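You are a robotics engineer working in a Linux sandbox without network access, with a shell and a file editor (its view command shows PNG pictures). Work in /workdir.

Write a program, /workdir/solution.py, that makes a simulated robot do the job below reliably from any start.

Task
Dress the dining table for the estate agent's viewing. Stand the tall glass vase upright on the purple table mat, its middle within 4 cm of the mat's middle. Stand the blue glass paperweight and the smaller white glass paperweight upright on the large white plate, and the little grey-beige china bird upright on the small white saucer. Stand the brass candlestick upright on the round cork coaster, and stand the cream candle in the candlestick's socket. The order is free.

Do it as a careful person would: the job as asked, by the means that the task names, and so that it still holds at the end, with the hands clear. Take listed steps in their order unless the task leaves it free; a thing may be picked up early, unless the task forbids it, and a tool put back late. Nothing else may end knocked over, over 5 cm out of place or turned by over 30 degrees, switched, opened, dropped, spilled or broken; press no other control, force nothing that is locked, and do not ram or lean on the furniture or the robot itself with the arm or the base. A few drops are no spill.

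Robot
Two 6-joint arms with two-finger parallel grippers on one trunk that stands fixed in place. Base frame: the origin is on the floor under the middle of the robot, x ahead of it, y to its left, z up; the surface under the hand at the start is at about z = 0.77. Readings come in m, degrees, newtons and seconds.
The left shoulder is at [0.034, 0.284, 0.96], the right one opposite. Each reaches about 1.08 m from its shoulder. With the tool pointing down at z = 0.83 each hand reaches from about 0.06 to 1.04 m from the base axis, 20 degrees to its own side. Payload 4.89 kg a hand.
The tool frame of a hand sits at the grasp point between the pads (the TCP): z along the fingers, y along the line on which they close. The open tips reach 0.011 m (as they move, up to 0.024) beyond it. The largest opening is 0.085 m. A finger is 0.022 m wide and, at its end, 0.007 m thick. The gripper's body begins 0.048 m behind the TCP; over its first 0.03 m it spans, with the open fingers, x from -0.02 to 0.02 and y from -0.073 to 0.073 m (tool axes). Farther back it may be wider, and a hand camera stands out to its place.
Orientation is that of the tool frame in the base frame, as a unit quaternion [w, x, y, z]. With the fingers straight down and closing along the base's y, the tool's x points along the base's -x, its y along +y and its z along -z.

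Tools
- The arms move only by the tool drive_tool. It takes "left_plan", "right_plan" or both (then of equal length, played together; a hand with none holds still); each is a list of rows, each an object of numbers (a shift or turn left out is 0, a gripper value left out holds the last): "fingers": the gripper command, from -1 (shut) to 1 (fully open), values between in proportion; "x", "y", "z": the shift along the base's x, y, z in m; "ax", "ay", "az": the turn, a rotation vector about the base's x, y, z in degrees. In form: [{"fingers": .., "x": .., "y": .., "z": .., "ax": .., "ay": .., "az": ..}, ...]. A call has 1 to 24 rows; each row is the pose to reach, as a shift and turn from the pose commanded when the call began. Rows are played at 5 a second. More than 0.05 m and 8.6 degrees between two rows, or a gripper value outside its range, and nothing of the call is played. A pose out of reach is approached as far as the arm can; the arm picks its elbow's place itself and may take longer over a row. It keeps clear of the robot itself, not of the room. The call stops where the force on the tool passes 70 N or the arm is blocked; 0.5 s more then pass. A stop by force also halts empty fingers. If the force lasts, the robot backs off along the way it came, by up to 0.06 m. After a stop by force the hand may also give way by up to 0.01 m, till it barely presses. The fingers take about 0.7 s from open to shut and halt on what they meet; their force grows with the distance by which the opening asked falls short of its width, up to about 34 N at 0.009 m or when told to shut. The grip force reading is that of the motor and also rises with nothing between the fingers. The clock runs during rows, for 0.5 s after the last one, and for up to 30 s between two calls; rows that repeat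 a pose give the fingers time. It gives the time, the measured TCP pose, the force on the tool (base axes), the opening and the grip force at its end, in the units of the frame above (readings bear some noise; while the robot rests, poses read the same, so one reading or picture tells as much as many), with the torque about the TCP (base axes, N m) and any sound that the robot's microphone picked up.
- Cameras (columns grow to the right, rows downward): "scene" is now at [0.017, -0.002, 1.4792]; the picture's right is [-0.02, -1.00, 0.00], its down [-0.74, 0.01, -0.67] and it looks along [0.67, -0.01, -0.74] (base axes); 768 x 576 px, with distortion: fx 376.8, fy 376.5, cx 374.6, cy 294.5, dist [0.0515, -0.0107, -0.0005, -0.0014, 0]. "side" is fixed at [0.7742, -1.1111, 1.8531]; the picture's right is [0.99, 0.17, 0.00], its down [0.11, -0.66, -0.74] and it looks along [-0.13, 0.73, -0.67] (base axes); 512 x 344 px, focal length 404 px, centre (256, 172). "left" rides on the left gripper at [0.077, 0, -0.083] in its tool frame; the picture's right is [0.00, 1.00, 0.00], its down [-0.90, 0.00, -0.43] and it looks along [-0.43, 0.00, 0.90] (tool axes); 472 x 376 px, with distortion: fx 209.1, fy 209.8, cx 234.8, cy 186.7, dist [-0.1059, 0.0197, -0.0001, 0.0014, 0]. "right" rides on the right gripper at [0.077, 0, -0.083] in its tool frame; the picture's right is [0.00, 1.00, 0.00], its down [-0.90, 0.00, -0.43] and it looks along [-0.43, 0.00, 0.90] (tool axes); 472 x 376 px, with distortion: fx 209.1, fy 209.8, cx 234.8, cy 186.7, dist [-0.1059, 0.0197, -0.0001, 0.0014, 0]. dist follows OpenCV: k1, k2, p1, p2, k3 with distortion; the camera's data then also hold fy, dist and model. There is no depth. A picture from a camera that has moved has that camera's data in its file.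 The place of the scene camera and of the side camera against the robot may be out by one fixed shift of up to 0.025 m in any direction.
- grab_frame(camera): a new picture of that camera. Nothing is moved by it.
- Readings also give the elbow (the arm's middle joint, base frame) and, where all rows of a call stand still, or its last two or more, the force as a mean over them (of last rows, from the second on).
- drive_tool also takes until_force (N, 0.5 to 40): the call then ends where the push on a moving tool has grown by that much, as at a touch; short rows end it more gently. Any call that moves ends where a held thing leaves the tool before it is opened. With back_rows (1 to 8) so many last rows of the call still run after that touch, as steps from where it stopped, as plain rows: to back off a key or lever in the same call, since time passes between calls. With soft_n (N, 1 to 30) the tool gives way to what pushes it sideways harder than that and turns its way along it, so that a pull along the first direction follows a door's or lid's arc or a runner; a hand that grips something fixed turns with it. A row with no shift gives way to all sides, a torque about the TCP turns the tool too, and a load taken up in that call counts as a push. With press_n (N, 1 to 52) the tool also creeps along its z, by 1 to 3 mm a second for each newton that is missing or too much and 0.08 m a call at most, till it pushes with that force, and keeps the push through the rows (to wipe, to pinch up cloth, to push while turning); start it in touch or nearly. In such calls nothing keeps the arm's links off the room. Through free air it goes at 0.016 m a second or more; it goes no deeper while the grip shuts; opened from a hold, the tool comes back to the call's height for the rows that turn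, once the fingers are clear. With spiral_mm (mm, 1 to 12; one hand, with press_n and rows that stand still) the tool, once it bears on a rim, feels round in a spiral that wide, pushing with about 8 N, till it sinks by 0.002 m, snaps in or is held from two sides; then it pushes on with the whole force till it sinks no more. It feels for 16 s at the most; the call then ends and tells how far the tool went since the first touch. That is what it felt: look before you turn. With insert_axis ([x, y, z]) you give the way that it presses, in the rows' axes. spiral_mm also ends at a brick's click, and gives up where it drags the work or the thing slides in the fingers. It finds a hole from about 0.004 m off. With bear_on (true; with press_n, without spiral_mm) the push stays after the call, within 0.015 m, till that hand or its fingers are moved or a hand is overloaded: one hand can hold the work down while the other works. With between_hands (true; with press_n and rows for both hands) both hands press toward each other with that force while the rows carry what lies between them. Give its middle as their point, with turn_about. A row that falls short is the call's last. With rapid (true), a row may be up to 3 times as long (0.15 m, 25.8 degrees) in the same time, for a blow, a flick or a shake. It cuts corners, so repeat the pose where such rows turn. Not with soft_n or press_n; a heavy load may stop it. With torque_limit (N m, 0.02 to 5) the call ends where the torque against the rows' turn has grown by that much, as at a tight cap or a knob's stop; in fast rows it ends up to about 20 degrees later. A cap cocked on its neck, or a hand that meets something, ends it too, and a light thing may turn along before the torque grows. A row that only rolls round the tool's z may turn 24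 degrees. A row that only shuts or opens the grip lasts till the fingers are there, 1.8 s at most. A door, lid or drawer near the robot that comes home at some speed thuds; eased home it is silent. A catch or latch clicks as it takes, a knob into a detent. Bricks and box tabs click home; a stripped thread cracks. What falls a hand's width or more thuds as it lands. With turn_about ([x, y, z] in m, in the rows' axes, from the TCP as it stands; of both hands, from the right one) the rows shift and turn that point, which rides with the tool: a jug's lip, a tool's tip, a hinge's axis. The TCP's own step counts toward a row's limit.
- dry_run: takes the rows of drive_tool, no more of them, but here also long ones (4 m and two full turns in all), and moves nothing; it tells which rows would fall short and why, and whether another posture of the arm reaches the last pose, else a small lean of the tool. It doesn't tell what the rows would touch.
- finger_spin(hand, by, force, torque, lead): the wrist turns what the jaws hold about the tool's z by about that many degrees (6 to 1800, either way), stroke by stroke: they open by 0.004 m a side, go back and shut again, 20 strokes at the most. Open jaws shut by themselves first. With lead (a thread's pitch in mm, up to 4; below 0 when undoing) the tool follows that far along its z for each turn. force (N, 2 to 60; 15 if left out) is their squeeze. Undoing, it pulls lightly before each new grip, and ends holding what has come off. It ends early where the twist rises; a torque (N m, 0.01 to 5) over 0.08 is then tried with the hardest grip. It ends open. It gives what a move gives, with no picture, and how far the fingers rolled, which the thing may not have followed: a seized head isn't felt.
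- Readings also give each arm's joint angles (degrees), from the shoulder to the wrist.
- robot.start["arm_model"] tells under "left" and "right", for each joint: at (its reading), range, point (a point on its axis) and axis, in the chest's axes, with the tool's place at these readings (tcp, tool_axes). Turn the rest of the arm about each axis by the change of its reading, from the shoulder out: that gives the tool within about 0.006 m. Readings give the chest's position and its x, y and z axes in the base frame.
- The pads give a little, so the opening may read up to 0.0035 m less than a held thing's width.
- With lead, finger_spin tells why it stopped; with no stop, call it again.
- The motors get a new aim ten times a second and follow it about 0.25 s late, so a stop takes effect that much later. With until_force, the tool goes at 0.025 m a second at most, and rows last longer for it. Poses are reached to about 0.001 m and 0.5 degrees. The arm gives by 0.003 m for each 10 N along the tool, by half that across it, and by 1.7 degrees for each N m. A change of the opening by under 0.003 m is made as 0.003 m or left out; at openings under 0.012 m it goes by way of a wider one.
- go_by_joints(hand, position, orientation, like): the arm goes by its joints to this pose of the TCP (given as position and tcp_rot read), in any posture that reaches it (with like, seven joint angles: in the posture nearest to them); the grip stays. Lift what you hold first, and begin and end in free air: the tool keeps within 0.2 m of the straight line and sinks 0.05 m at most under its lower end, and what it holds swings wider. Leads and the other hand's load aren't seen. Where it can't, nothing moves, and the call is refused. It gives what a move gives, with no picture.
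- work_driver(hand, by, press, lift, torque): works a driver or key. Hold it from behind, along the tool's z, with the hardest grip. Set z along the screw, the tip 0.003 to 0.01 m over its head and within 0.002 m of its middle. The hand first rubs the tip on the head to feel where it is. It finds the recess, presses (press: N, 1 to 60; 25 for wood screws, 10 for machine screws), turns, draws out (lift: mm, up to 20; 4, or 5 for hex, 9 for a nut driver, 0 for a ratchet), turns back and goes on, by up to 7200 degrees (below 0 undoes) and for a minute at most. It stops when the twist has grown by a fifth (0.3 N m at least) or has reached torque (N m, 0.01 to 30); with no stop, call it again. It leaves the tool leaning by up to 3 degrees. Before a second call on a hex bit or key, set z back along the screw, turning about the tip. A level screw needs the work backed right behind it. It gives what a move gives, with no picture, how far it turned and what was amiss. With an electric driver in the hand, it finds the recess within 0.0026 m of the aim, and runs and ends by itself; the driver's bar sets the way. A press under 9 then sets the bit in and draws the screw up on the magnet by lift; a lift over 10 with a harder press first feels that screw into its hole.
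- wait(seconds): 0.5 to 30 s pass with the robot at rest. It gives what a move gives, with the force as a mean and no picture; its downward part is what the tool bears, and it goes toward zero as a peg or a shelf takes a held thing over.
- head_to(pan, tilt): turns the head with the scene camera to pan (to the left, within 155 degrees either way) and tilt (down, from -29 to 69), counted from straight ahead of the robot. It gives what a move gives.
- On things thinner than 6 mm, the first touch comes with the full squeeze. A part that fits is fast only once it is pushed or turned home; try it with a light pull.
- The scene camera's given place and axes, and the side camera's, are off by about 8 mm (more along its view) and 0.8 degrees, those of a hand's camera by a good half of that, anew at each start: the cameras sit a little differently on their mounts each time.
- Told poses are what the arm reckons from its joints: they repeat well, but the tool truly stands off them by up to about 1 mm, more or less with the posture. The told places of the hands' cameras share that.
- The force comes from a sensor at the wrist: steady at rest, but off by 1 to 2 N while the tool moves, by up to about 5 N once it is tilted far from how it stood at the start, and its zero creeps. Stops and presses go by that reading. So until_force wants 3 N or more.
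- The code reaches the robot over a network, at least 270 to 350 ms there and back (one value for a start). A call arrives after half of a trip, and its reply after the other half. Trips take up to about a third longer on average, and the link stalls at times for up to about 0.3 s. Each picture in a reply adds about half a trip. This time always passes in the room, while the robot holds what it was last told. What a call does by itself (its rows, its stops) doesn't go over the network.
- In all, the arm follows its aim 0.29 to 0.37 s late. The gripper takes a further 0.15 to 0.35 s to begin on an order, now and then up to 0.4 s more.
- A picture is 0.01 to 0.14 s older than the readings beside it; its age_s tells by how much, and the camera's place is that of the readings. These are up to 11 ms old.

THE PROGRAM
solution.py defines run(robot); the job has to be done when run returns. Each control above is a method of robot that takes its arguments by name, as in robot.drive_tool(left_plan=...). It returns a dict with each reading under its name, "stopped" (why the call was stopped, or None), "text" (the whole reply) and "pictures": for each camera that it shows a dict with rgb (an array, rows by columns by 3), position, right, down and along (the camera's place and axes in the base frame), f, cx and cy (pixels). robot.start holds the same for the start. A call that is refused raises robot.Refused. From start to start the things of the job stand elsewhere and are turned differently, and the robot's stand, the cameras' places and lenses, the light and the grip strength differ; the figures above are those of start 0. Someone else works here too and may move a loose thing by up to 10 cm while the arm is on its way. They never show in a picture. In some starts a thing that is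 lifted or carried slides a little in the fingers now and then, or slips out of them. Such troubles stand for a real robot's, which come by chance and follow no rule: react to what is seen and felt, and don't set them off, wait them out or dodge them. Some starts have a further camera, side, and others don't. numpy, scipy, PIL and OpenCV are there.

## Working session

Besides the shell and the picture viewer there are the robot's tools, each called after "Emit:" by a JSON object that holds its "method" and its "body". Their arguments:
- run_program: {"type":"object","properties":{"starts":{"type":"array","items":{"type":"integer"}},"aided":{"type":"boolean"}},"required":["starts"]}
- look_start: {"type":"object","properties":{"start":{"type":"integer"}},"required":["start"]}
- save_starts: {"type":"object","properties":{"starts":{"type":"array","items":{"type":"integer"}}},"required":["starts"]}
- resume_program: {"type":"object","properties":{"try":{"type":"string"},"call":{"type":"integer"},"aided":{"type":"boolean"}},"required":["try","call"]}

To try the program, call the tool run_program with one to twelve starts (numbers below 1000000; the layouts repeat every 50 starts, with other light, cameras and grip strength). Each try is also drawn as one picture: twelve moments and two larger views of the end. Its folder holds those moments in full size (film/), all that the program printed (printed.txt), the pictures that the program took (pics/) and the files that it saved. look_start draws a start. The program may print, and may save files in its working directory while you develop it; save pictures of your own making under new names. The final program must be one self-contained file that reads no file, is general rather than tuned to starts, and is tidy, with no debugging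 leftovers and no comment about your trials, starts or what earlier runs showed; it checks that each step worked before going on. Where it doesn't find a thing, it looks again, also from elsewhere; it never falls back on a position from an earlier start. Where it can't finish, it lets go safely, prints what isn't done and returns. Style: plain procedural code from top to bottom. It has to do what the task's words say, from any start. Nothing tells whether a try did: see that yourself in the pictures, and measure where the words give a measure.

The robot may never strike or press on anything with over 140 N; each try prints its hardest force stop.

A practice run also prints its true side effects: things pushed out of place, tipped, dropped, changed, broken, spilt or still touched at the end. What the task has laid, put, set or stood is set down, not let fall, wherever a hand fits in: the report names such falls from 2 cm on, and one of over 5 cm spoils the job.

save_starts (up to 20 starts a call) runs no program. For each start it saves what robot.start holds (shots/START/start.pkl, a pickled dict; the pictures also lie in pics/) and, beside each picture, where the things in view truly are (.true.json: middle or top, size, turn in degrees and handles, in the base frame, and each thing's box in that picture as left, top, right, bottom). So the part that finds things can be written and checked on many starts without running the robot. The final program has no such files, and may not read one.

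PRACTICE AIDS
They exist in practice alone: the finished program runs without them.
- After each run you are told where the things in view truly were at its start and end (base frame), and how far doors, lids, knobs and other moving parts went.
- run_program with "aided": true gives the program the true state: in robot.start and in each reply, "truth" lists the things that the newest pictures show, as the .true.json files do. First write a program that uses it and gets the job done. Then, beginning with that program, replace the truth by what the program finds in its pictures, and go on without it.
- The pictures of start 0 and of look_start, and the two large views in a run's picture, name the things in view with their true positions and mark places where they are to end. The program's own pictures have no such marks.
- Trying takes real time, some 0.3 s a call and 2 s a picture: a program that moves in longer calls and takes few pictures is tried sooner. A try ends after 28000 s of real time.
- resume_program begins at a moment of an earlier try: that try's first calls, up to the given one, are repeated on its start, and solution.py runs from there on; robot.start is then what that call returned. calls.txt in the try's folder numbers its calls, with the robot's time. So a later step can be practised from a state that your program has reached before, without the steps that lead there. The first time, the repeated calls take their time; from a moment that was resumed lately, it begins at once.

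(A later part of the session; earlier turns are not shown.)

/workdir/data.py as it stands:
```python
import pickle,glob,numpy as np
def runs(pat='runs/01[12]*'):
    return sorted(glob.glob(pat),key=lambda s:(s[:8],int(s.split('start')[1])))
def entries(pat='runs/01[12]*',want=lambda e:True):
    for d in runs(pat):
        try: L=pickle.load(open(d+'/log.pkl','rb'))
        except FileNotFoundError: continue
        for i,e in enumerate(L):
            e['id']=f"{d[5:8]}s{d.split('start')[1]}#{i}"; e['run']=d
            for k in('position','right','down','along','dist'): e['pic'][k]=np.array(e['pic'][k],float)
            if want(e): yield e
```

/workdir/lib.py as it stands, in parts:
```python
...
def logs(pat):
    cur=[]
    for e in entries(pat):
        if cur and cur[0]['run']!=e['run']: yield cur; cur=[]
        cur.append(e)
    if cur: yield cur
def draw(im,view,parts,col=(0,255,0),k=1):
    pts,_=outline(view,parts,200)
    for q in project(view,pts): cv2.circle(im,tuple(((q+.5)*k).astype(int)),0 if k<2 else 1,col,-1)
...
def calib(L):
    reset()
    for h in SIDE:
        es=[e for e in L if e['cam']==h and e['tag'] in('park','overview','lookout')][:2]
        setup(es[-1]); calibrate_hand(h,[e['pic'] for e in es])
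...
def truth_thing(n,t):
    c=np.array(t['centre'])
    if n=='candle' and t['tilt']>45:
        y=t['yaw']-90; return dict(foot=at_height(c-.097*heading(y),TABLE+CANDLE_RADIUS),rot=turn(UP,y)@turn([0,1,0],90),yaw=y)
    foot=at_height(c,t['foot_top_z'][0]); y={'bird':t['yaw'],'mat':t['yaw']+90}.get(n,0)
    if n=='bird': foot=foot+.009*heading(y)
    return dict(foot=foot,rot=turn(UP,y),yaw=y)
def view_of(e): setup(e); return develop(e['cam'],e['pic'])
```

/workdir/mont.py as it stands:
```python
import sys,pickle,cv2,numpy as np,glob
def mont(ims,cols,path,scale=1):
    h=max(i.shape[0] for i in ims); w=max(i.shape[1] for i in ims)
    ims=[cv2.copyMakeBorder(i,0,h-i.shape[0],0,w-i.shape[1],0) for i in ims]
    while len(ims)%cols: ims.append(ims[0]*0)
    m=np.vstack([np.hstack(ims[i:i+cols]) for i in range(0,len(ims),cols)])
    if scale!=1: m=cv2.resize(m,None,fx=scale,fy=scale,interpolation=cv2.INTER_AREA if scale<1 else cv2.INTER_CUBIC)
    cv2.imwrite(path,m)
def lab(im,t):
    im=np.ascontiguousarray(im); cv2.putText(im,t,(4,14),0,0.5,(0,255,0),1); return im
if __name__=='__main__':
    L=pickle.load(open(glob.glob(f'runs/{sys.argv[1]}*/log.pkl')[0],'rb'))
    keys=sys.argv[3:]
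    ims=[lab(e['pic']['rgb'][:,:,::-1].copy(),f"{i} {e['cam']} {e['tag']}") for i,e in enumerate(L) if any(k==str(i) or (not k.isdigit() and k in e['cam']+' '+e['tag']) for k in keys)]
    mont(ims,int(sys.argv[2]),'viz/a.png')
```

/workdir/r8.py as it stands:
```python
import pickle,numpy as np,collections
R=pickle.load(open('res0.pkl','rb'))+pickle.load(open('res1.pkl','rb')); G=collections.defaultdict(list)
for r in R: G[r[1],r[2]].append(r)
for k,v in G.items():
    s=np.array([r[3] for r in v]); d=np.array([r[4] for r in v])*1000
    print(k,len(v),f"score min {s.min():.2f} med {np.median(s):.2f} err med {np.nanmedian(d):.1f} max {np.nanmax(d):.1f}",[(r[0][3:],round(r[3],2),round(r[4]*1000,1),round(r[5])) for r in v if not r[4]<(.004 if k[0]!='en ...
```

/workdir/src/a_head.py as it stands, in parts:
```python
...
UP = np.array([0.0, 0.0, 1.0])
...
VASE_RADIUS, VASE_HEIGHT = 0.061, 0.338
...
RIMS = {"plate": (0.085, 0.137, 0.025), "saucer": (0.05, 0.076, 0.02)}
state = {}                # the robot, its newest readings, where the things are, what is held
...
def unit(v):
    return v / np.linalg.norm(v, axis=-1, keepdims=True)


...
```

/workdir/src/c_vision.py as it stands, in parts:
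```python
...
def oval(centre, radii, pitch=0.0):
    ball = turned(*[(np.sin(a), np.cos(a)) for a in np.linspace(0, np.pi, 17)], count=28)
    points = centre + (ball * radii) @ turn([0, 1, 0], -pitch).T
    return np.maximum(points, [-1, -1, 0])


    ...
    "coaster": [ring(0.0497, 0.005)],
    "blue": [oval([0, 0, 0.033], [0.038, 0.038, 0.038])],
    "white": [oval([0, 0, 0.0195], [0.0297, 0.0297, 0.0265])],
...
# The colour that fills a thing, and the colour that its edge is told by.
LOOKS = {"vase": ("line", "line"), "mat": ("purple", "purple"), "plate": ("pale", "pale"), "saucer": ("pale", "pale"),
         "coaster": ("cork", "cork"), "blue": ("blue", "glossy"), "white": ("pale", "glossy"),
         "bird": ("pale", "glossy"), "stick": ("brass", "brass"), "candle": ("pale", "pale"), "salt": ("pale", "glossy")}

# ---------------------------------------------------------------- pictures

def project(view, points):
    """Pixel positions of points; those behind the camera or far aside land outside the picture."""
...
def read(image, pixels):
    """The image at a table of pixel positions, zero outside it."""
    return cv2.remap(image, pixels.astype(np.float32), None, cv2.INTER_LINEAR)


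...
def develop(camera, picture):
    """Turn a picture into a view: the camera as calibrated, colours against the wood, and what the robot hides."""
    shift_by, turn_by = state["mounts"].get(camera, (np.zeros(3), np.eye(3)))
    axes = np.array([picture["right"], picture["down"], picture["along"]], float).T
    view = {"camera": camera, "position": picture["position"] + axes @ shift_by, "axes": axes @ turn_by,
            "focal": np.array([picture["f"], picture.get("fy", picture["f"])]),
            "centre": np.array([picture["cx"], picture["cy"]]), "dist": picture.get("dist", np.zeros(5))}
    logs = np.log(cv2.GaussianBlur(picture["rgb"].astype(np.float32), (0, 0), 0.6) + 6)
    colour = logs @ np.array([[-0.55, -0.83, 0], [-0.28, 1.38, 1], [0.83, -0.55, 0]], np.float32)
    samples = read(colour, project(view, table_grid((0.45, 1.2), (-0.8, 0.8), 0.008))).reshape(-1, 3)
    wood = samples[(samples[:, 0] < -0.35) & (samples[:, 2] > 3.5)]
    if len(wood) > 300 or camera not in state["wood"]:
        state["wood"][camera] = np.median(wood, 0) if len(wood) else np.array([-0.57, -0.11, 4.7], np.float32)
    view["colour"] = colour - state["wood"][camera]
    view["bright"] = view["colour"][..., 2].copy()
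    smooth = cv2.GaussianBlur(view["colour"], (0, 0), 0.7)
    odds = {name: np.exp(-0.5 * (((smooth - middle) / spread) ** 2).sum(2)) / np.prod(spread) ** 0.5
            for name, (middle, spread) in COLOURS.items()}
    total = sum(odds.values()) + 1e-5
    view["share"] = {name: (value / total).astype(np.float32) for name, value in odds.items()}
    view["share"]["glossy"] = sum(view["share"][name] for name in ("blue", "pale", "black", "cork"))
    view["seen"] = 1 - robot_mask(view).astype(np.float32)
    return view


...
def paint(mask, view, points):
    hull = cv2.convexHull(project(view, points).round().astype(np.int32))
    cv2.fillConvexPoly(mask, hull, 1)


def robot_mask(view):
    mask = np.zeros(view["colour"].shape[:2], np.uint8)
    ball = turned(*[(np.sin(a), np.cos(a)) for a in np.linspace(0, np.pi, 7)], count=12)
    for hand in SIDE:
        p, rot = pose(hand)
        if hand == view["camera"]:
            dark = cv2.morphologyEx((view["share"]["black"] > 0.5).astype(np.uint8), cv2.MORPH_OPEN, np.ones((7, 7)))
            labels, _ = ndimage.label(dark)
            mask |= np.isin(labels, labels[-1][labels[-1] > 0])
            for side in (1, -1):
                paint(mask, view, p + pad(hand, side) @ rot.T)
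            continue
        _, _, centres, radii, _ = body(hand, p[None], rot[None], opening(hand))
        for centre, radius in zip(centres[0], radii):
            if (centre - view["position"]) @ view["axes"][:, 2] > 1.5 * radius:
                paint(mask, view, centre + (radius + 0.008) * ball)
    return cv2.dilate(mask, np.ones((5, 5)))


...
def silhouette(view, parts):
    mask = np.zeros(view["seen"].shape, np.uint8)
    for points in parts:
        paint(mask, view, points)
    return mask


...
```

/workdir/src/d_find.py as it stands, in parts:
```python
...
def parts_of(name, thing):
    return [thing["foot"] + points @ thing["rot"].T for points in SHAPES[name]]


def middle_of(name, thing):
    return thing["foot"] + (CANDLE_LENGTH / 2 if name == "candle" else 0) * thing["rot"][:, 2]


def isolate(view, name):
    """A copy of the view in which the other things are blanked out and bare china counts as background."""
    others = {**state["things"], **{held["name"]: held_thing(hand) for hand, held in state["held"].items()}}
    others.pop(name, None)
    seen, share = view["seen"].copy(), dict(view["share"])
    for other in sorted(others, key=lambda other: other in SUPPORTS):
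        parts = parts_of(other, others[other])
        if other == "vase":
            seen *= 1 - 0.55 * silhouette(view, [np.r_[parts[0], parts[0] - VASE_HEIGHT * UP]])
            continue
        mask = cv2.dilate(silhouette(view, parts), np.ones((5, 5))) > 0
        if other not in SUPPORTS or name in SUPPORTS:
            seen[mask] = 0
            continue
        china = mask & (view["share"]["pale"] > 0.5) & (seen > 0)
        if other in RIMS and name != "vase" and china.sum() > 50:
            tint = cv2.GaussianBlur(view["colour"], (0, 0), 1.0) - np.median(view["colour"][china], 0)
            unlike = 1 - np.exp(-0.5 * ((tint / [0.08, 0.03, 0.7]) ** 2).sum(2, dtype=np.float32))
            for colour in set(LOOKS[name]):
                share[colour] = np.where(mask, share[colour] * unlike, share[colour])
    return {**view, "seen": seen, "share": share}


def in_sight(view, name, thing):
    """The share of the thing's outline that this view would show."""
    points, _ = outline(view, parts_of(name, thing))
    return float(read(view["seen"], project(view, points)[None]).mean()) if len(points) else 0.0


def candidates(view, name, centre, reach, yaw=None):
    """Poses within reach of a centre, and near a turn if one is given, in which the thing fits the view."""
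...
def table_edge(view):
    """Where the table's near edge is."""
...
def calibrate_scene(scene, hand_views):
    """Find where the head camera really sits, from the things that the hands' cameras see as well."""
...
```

```bash
cd /workdir && cat > t9.py <<'E'
from lib import *
import sys
want=dict(a.split(':') for a in sys.argv[1:]); ims=[]
for L in logs('runs/012*'):
    if not any(e['id'][3:] in want for e in L): continue
    calib(L); known={}
    sc=[e for e in L if e['tag']=='survey'][0]; hv=[view_of(e) for e in L if e['tag']=='overview']
    v=view_of(sc); calibrate_scene(v,hv); state['edge']=table_edge(view_of(sc))
    for e in L:
        known.update({n:truth_thing(n,t) for n,t in e['truth'].items()})
        n=want.get(e['id'][3:])
        if not n: continue
        state['things']=dict(known); v=isolate(view_of(e),n); F=candidates(v,n,middle_of(n,known[n]),.02,known[n]['yaw'])
        im=e['pic']['rgb'][:,:,::-1].copy(); edge=LOOKS[n][1]
        m=v['share'][edge] if edge!='line' else np.clip(v['bright']+.8,0,1)
        m=cv2.cvtColor((m*255).astype(np.uint8),cv2.COLOR_GRAY2BGR); m[...,2]=np.maximum(m[...,2],(1-v['seen'])*160)
        for I in(im,m):
            draw(I,v,parts_of(n,known[n]),(0,255,0))
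            if F: draw(I,v,parts_of(n,F[0]),(0,255,255))
        if e['cam']=='scene':
            uv=project(v,known[n]['foot']); im,m=[cv2.resize(cv2.getRectSubPix(I,(118,94),tuple(map(float,uv))),(472,376)) for I in(im,m)]
        ims+=[lab(im,f"{e['id']} {e['tag']} {n} {F[0]['score'] if F else -1:.2f} s{in_sight(v,n,known[n]):.2f}"),m]
mont(ims,4,'viz/a.png',.9)
E
python3 t9.py s9#14:blue s18#13:blue s8#8:vase s7#22:plate s7#23:white s9#30:bird s17#26:bird s7#33:stick
```

```text
(no output)
```

View /workdir/viz/a.png

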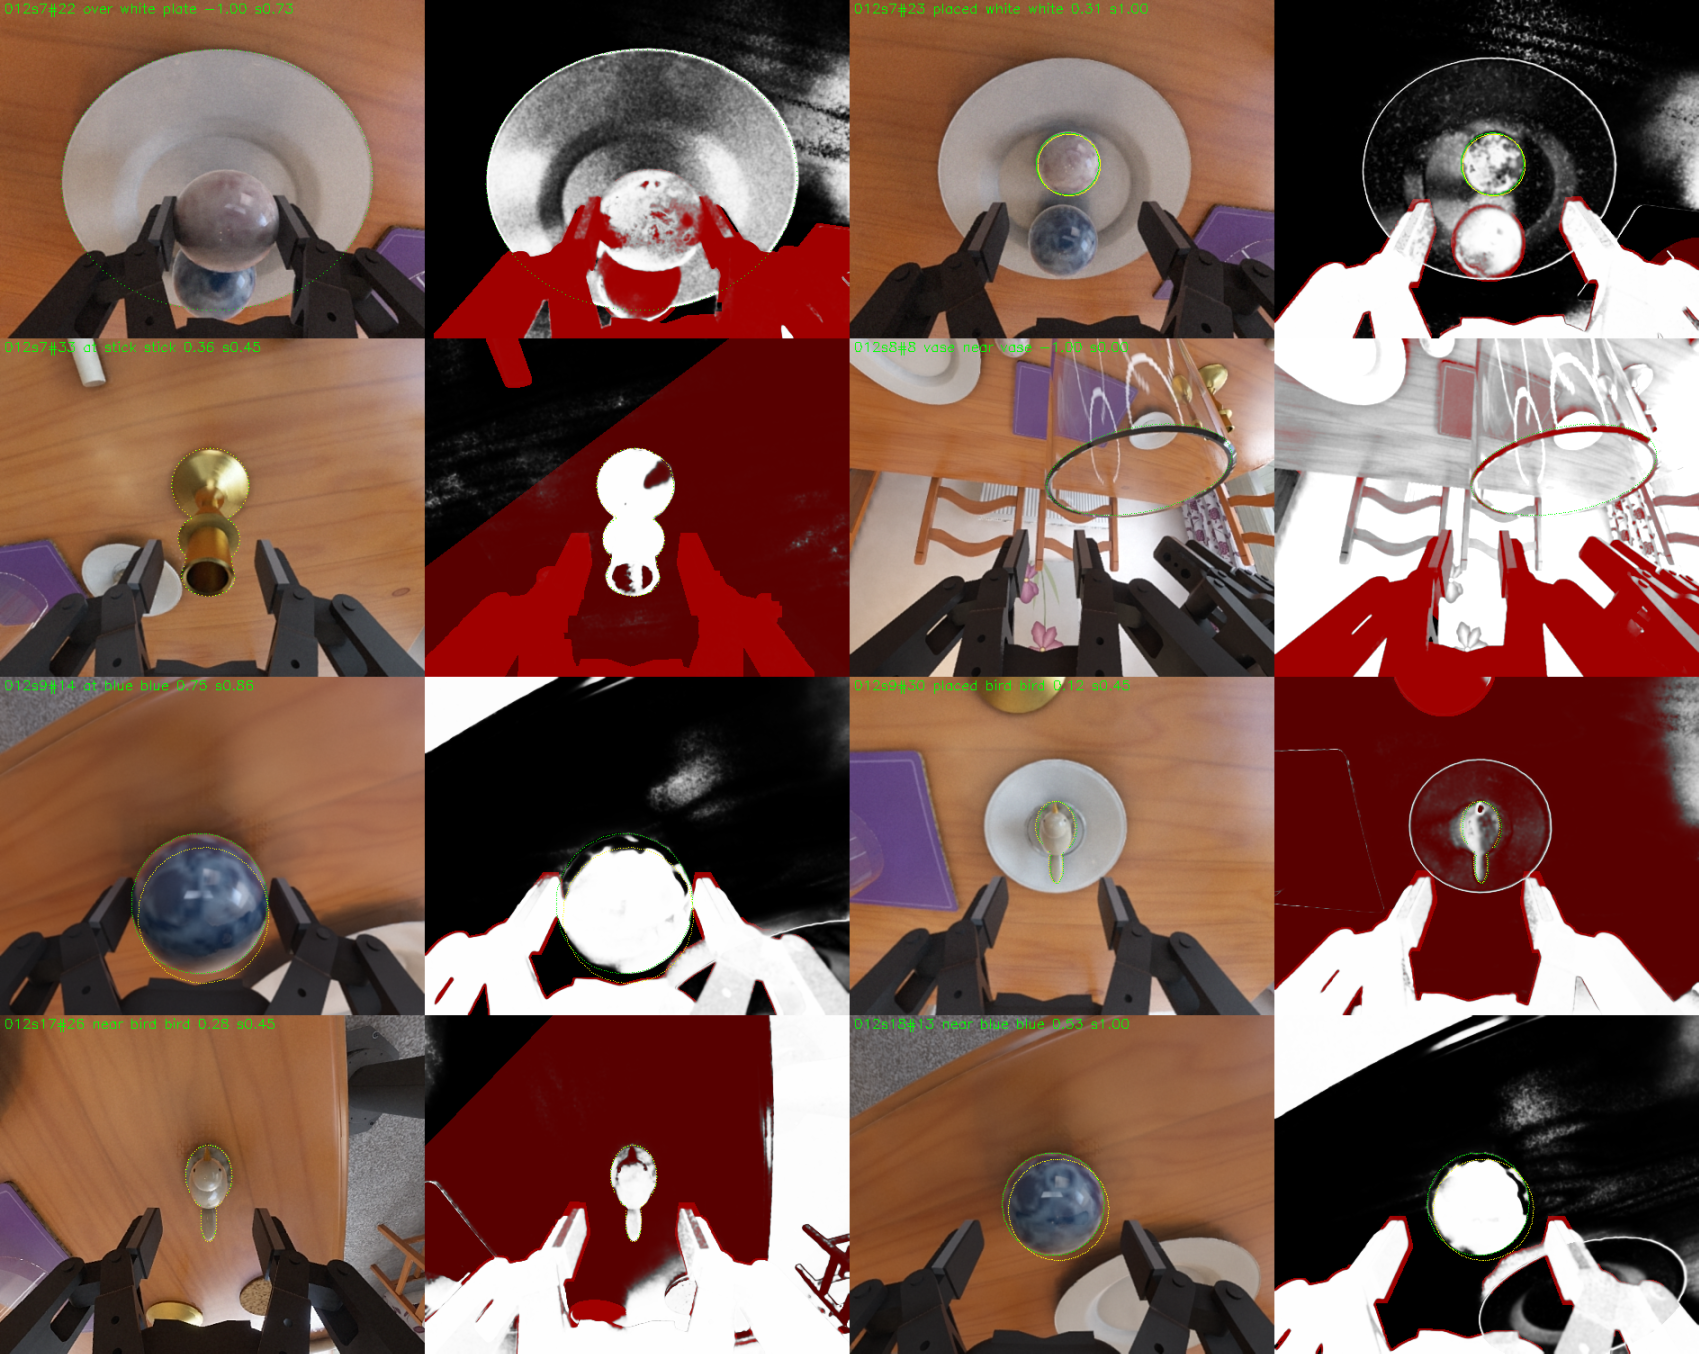

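```bash
cd /workdir && python3 - <<'E'
s=open('src/c_vision.py').read()
s=s.replace('''    hull = cv2.convexHull(project(view, points).round().astype(np.int32))
    cv2.fillConvexPoly(mask, hull, 1)
''','''    ahead = points[unit(points - view["position"]) @ view["axes"][:, 2] > 0.2]
    if len(ahead):
        cv2.fillConvexPoly(mask, cv2.convexHull(project(view, ahead).round().astype(np.int32)), 1)
''')
s=s.replace('''            if (centre - view["position"]) @ view["axes"][:, 2] > 1.5 * radius:
                paint(mask, view, centre + (radius + 0.008) * ball)
''','''            paint(mask, view, centre + (radius + 0.008) * ball)
''')
s=s.replace('''"blue": [oval([0, 0, 0.033], [0.038, 0.038, 0.038])]''','''"blue": [oval([0, 0, 0.0335], [0.035] * 3)]''')
open('src/c_vision.py','w').write(s)
s=open('src/d_find.py').read()
s=s.replace('''[np.r_[parts[0], parts[0] - VASE_HEIGHT * UP]])''','''[np.concatenate(
                [parts[0] - depth * UP for depth in np.linspace(0, VASE_HEIGHT, 12)])])''')
open('src/d_find.py','w').write(s)
E
cat > t10.py <<'E'
from lib import *
import collections
S=collections.defaultdict(list)
for L in logs('runs/012*'):
    calib(L); known={}
    for e in L:
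        known.update({n:truth_thing(n,t) for n,t in e['truth'].items()})
        w=e['tag'].split(); state['things']=dict(known)
        if w[0] in('over','placed') and w[1] in('blue','white','bird') :
            n='saucer' if w[1]=='bird' else 'plate'; v=isolate(view_of(e),n)
            m=(cv2.erode(silhouette(v,parts_of(n,known[n])),np.ones((9,9)))>0)&(v['seen']>0)
            ref=np.median(v['colour'][m],0)
            S[e['tag'],n].append(np.r_[ref,v['share']['pale'][m].mean()])
            if w[0]=='placed':
                m2=cv2.erode(silhouette(v,parts_of(w[1],known[w[1]])),np.ones((3,3)))>0
                ring_=(cv2.dilate(m2.astype(np.uint8),np.ones((19,19)))>0)&~(cv2.dilate(m2.astype(np.uint8),np.ones((7,7)))>0)&m
                sm=cv2.GaussianBlur(v['colour'],(0,0),1)-ref
                S[w[1],'in'].append(np.r_[np.median(sm[m2],0),sm[m2].std(0)]); S[w[1],'around'].append(np.r_[np.median(sm[ring_],0),sm[ring_].std(0)])
        else: view_of(e)
np.set_printoptions(precision=3,suppress=True,linewidth=150)
for k,v in S.items(): print(k,'\n',np.percentile(v,[0,50,100],axis=0))
E
python3 t10.py
```

```text
('over blue', 'plate') 
 [[0.501 0.107 0.347 0.601]
 [0.597 0.119 0.499 0.882]
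 [0.655 0.123 0.578 0.963]]
('placed blue', 'plate') 
 [[0.521 0.102 0.36  0.772]
 [0.593 0.106 0.486 0.886]
 [0.628 0.12  0.53  0.953]]
('blue', 'in') 
 [[ 0.221  0.018 -0.553  0.078  0.032  0.217]
 [ 0.244  0.023 -0.516  0.087  0.035  0.244]
 [ 0.257  0.028 -0.44   0.1    0.037  0.272]]
('blue', 'around') 
 [[-0.012 -0.004 -0.233  0.045  0.006  0.106]
 [-0.001 -0.002 -0.21   0.05   0.01   0.13 ]
 [ 0.009  0.001 -0.172  0.058  0.013  0.163]]
('over white', 'plate') 
 [[0.534 0.092 0.448 0.55 ]
 [0.615 0.106 0.507 0.832]
 [0.677 0.114 0.561 0.968]]
('placed white', 'plate') 
 [[0.507 0.098 0.4   0.879]
 [0.563 0.107 0.463 0.934]
 [0.598 0.11  0.561 0.967]]
('white', 'in') 
 [[ 0.001 -0.05  -0.194  0.048  0.023  0.161]
 [ 0.018 -0.047 -0.117  0.055  0.025  0.183]
 [ 0.03  -0.045 -0.095  0.059  0.028  0.206]]
('white', 'around') 
 [[ 0.018 -0.002 -0.363  0.052  0.009  0.164]
 [ 0.032 -0.    -0.309  0.065  0.012  0.191]
 [ 0.041  0.003 -0.267  0.07   0.014  0.204]]
('over bird', 'saucer') 
 [[0.513 0.08  0.246 0.964]
 [0.555 0.09  0.377 0.982]
 [0.583 0.097 0.41  0.989]]
('placed bird', 'saucer') 
 [[0.512 0.078 0.317 0.957]
 [0.555 0.087 0.376 0.983]
 [0.585 0.094 0.42  0.989]]
('bird', 'in') 
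 [[-0.13   0.005 -0.238  0.044  0.008  0.138]
 [-0.106  0.009 -0.175  0.077  0.016  0.176]
 [-0.093  0.013 -0.054  0.09   0.02   0.225]]
('bird', 'around') 
 [[-0.002  0.    -0.123  0.023  0.007  0.077]
 [ 0.007  0.003 -0.093  0.036  0.008  0.143]
 [ 0.017  0.004 -0.079  0.042  0.009  0.164]]
```

```bash
cd /workdir && python3 - <<'E'
s=open('src/c_vision.py').read()
s=s.replace('''"plate": ("pale", "pale"), "saucer": ("pale", "pale"),''','''"plate": ("china", "china"), "saucer": ("china", "china"),''')
s=s.replace('''    view["share"]["glossy"] = sum(view["share"][name] for name in ("blue", "pale", "black", "cork"))
''','''    view["share"]["china"] = view["share"]["pale"] + view["share"]["blue"]
    view["share"]["glossy"] = sum(view["share"][name] for name in ("china", "black", "cork"))
''')
s=s.replace('''

# ---------------------------------------------------------------- pictures''','''# How a thing's colour differs from the china that it stands on, as weights that give 1 at its edge.
TINTS = {"blue": (9, 0, 0), "white": (0, -50, 0), "bird": (-22, 0, 0)}


# ---------------------------------------------------------------- pictures''')
open('src/c_vision.py','w').write(s)
s=open('src/d_find.py').read()
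old=s[s.index('        china = mask &'):s.index('    return {**view, "seen": seen')]
new='''        china = mask & (view["share"]["china"] > 0.5) & (seen > 0)
        if other in RIMS and name in TINTS and china.sum() > 50:
            tint = cv2.GaussianBlur(view["colour"], (0, 0), 1.0) - np.median(view["colour"][china], 0)
            unlike = 0.5 + 0.5 * np.tanh(2 * (tint @ np.array(TINTS[name], np.float32) - 1))
            for colour in set(LOOKS[name]):
                share[colour] = np.where(mask, view["share"]["glossy"] * unlike, share[colour])
'''
s=s.replace(old,new)
open('src/d_find.py','w').write(s)
E
export OMP_NUM_THREADS=1; (python3 t8.py 0 & python3 t8.py 1; wait); python3 r8.py
```

```text
('vase far', 'vase') 24 score min 0.62 med 0.69 err med 2.5 max 5.1 [('s13#5', 0.63, 5.1, 0), ('s10#6', 0.62, 4.2, 0)]
('vase near', 'vase') 24 score min 0.41 med 0.66 err med 1.7 max 3.8 []
('vase placed', 'vase') 12 score min 0.28 med 0.39 err med 6.7 max 20.9 [('s7#11', 0.43, 7.1, 0), ('s13#11', 0.43, 20.9, 0), ('s15#11', 0.35, 5.7, 0), ('s17#11', 0.48, 7.9, 0), ('s8#11', 0.3, 4.0, 0), ('s10#11', 0.38, 4.6, 0)]
('pick blue', 'blue') 12 score min 0.67 med 0.81 err med 2.0 max 2.6 []
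('near blue', 'blue') 12 score min 0.67 med 0.79 err med 2.1 max 3.3 []
('at blue', 'blue') 12 score min 0.64 med 0.79 err med 2.9 max 5.2 [('s9#14', 0.78, 5.2, 0), ('s15#14', 0.64, 4.5, 0), ('s12#14', 0.68, 4.9, 0)]
('over blue', 'plate') 10 score min 0.71 med 0.81 err med 1.1 max 3.0 []
('placed blue', 'blue') 10 score min 0.62 med 0.68 err med 2.8 max 4.3 [('s16#17', 0.68, 4.3, 0)]
('pick white', 'white') 10 score min 0.63 med 0.81 err med 1.2 max 1.8 []
('near white', 'white') 10 score min 0.61 med 0.81 err med 1.2 max 2.3 []
('at white', 'white') 10 score min 0.58 med 0.77 err med 1.1 max 3.1 []
('over white', 'plate') 10 score min 0.00 med 0.97 err med 0.9 max 1.6 [('s17#22', 0, nan, 0), ('s14#22', 0, nan, 0)]
('placed white', 'white') 10 score min 0.69 med 0.79 err med 0.8 max 2.7 []
('pick bird', 'bird') 12 score min 0.66 med 0.87 err med 0.9 max 13.0 [('s16#25', 0.66, 13.0, -1)]
('near bird', 'bird') 10 score min 0.63 med 0.91 err med 0.7 max 2.5 []
('at bird', 'bird') 10 score min 0.50 med 0.87 err med 0.9 max 1.9 []
('over bird', 'saucer') 10 score min 0.99 med 1.00 err med 1.2 max 1.9 []
('placed bird', 'bird') 10 score min 0.58 med 0.69 err med 2.1 max 3.1 []
('pick stick', 'stick') 11 score min 0.78 med 0.86 err med 1.4 max 2.8 []
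('near stick', 'stick') 10 score min 0.86 med 0.89 err med 1.1 max 2.8 []
('at stick', 'stick') 10 score min 0.86 med 0.91 err med 0.7 max 1.9 []
('over stick', 'coaster') 10 score min 0.00 med 0.55 err med 1.2 max 2.5 [('s13#35', 0, nan, 0), ('s12#36', 0, nan, 0), ('s16#37', 0, nan, 0)]
('placed stick', 'stick') 10 score min 0.76 med 0.82 err med 1.3 max 2.6 []
('pick candle', 'candle') 10 score min 0.84 med 0.93 err med 1.8 max 3.4 []
('at candle', 'candle') 10 score min 0.83 med 0.86 err med 2.9 max 186.8 [('s7#38', 0.85, 186.7, -180), ('s10#38', 0.86, 186.2, -180), ('s12#39', 0.87, 186.8, -180), ('s14#38', 0.87, 184.2, 180)]
('end', 'vase') 10 score min 0.33 med 0.47 err med 4.4 max 12.0 [('s18#45', 0.35, 12.0, 0)]
('end', 'blue') 10 score min 0.84 med 0.88 err med 5.2 max 7.8 []
('end', 'white') 10 score min 0.66 med 0.78 err med 4.3 max 7.6 []
('end', 'bird') 10 score min 0.00 med 0.48 err med 6.2 max 13.3 [('s7#46', 0, nan, 0), ('s13#45', 0, nan, 0), ('s15#44', 0, nan, 0), ('s12#45', 0, nan, 0), ('s18#45', 0.76, 13.3, -164)]
('end', 'stick') 10 score min 0.85 med 0.88 err med 3.7 max 7.2 []
('end', 'plate') 10 score min 0.99 med 0.99 err med 1.7 max 4.9 []
('end', 'saucer') 10 score min 0.00 med 0.97 err med 3.0 max 7.2 [('s15#44', 0, nan, 0), ('s12#45', 0, nan, 0)]
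('end', 'mat') 10 score min 0.85 med 0.94 err med 2.6 max 6.6 []
```

```bash
cd /workdir && python3 t9.py s17#22:plate s14#22:plate s13#35:coaster s7#46:bird s13#45:bird s15#44:saucer s12#14:blue s15#14:blue
```

```text
(no output)
```

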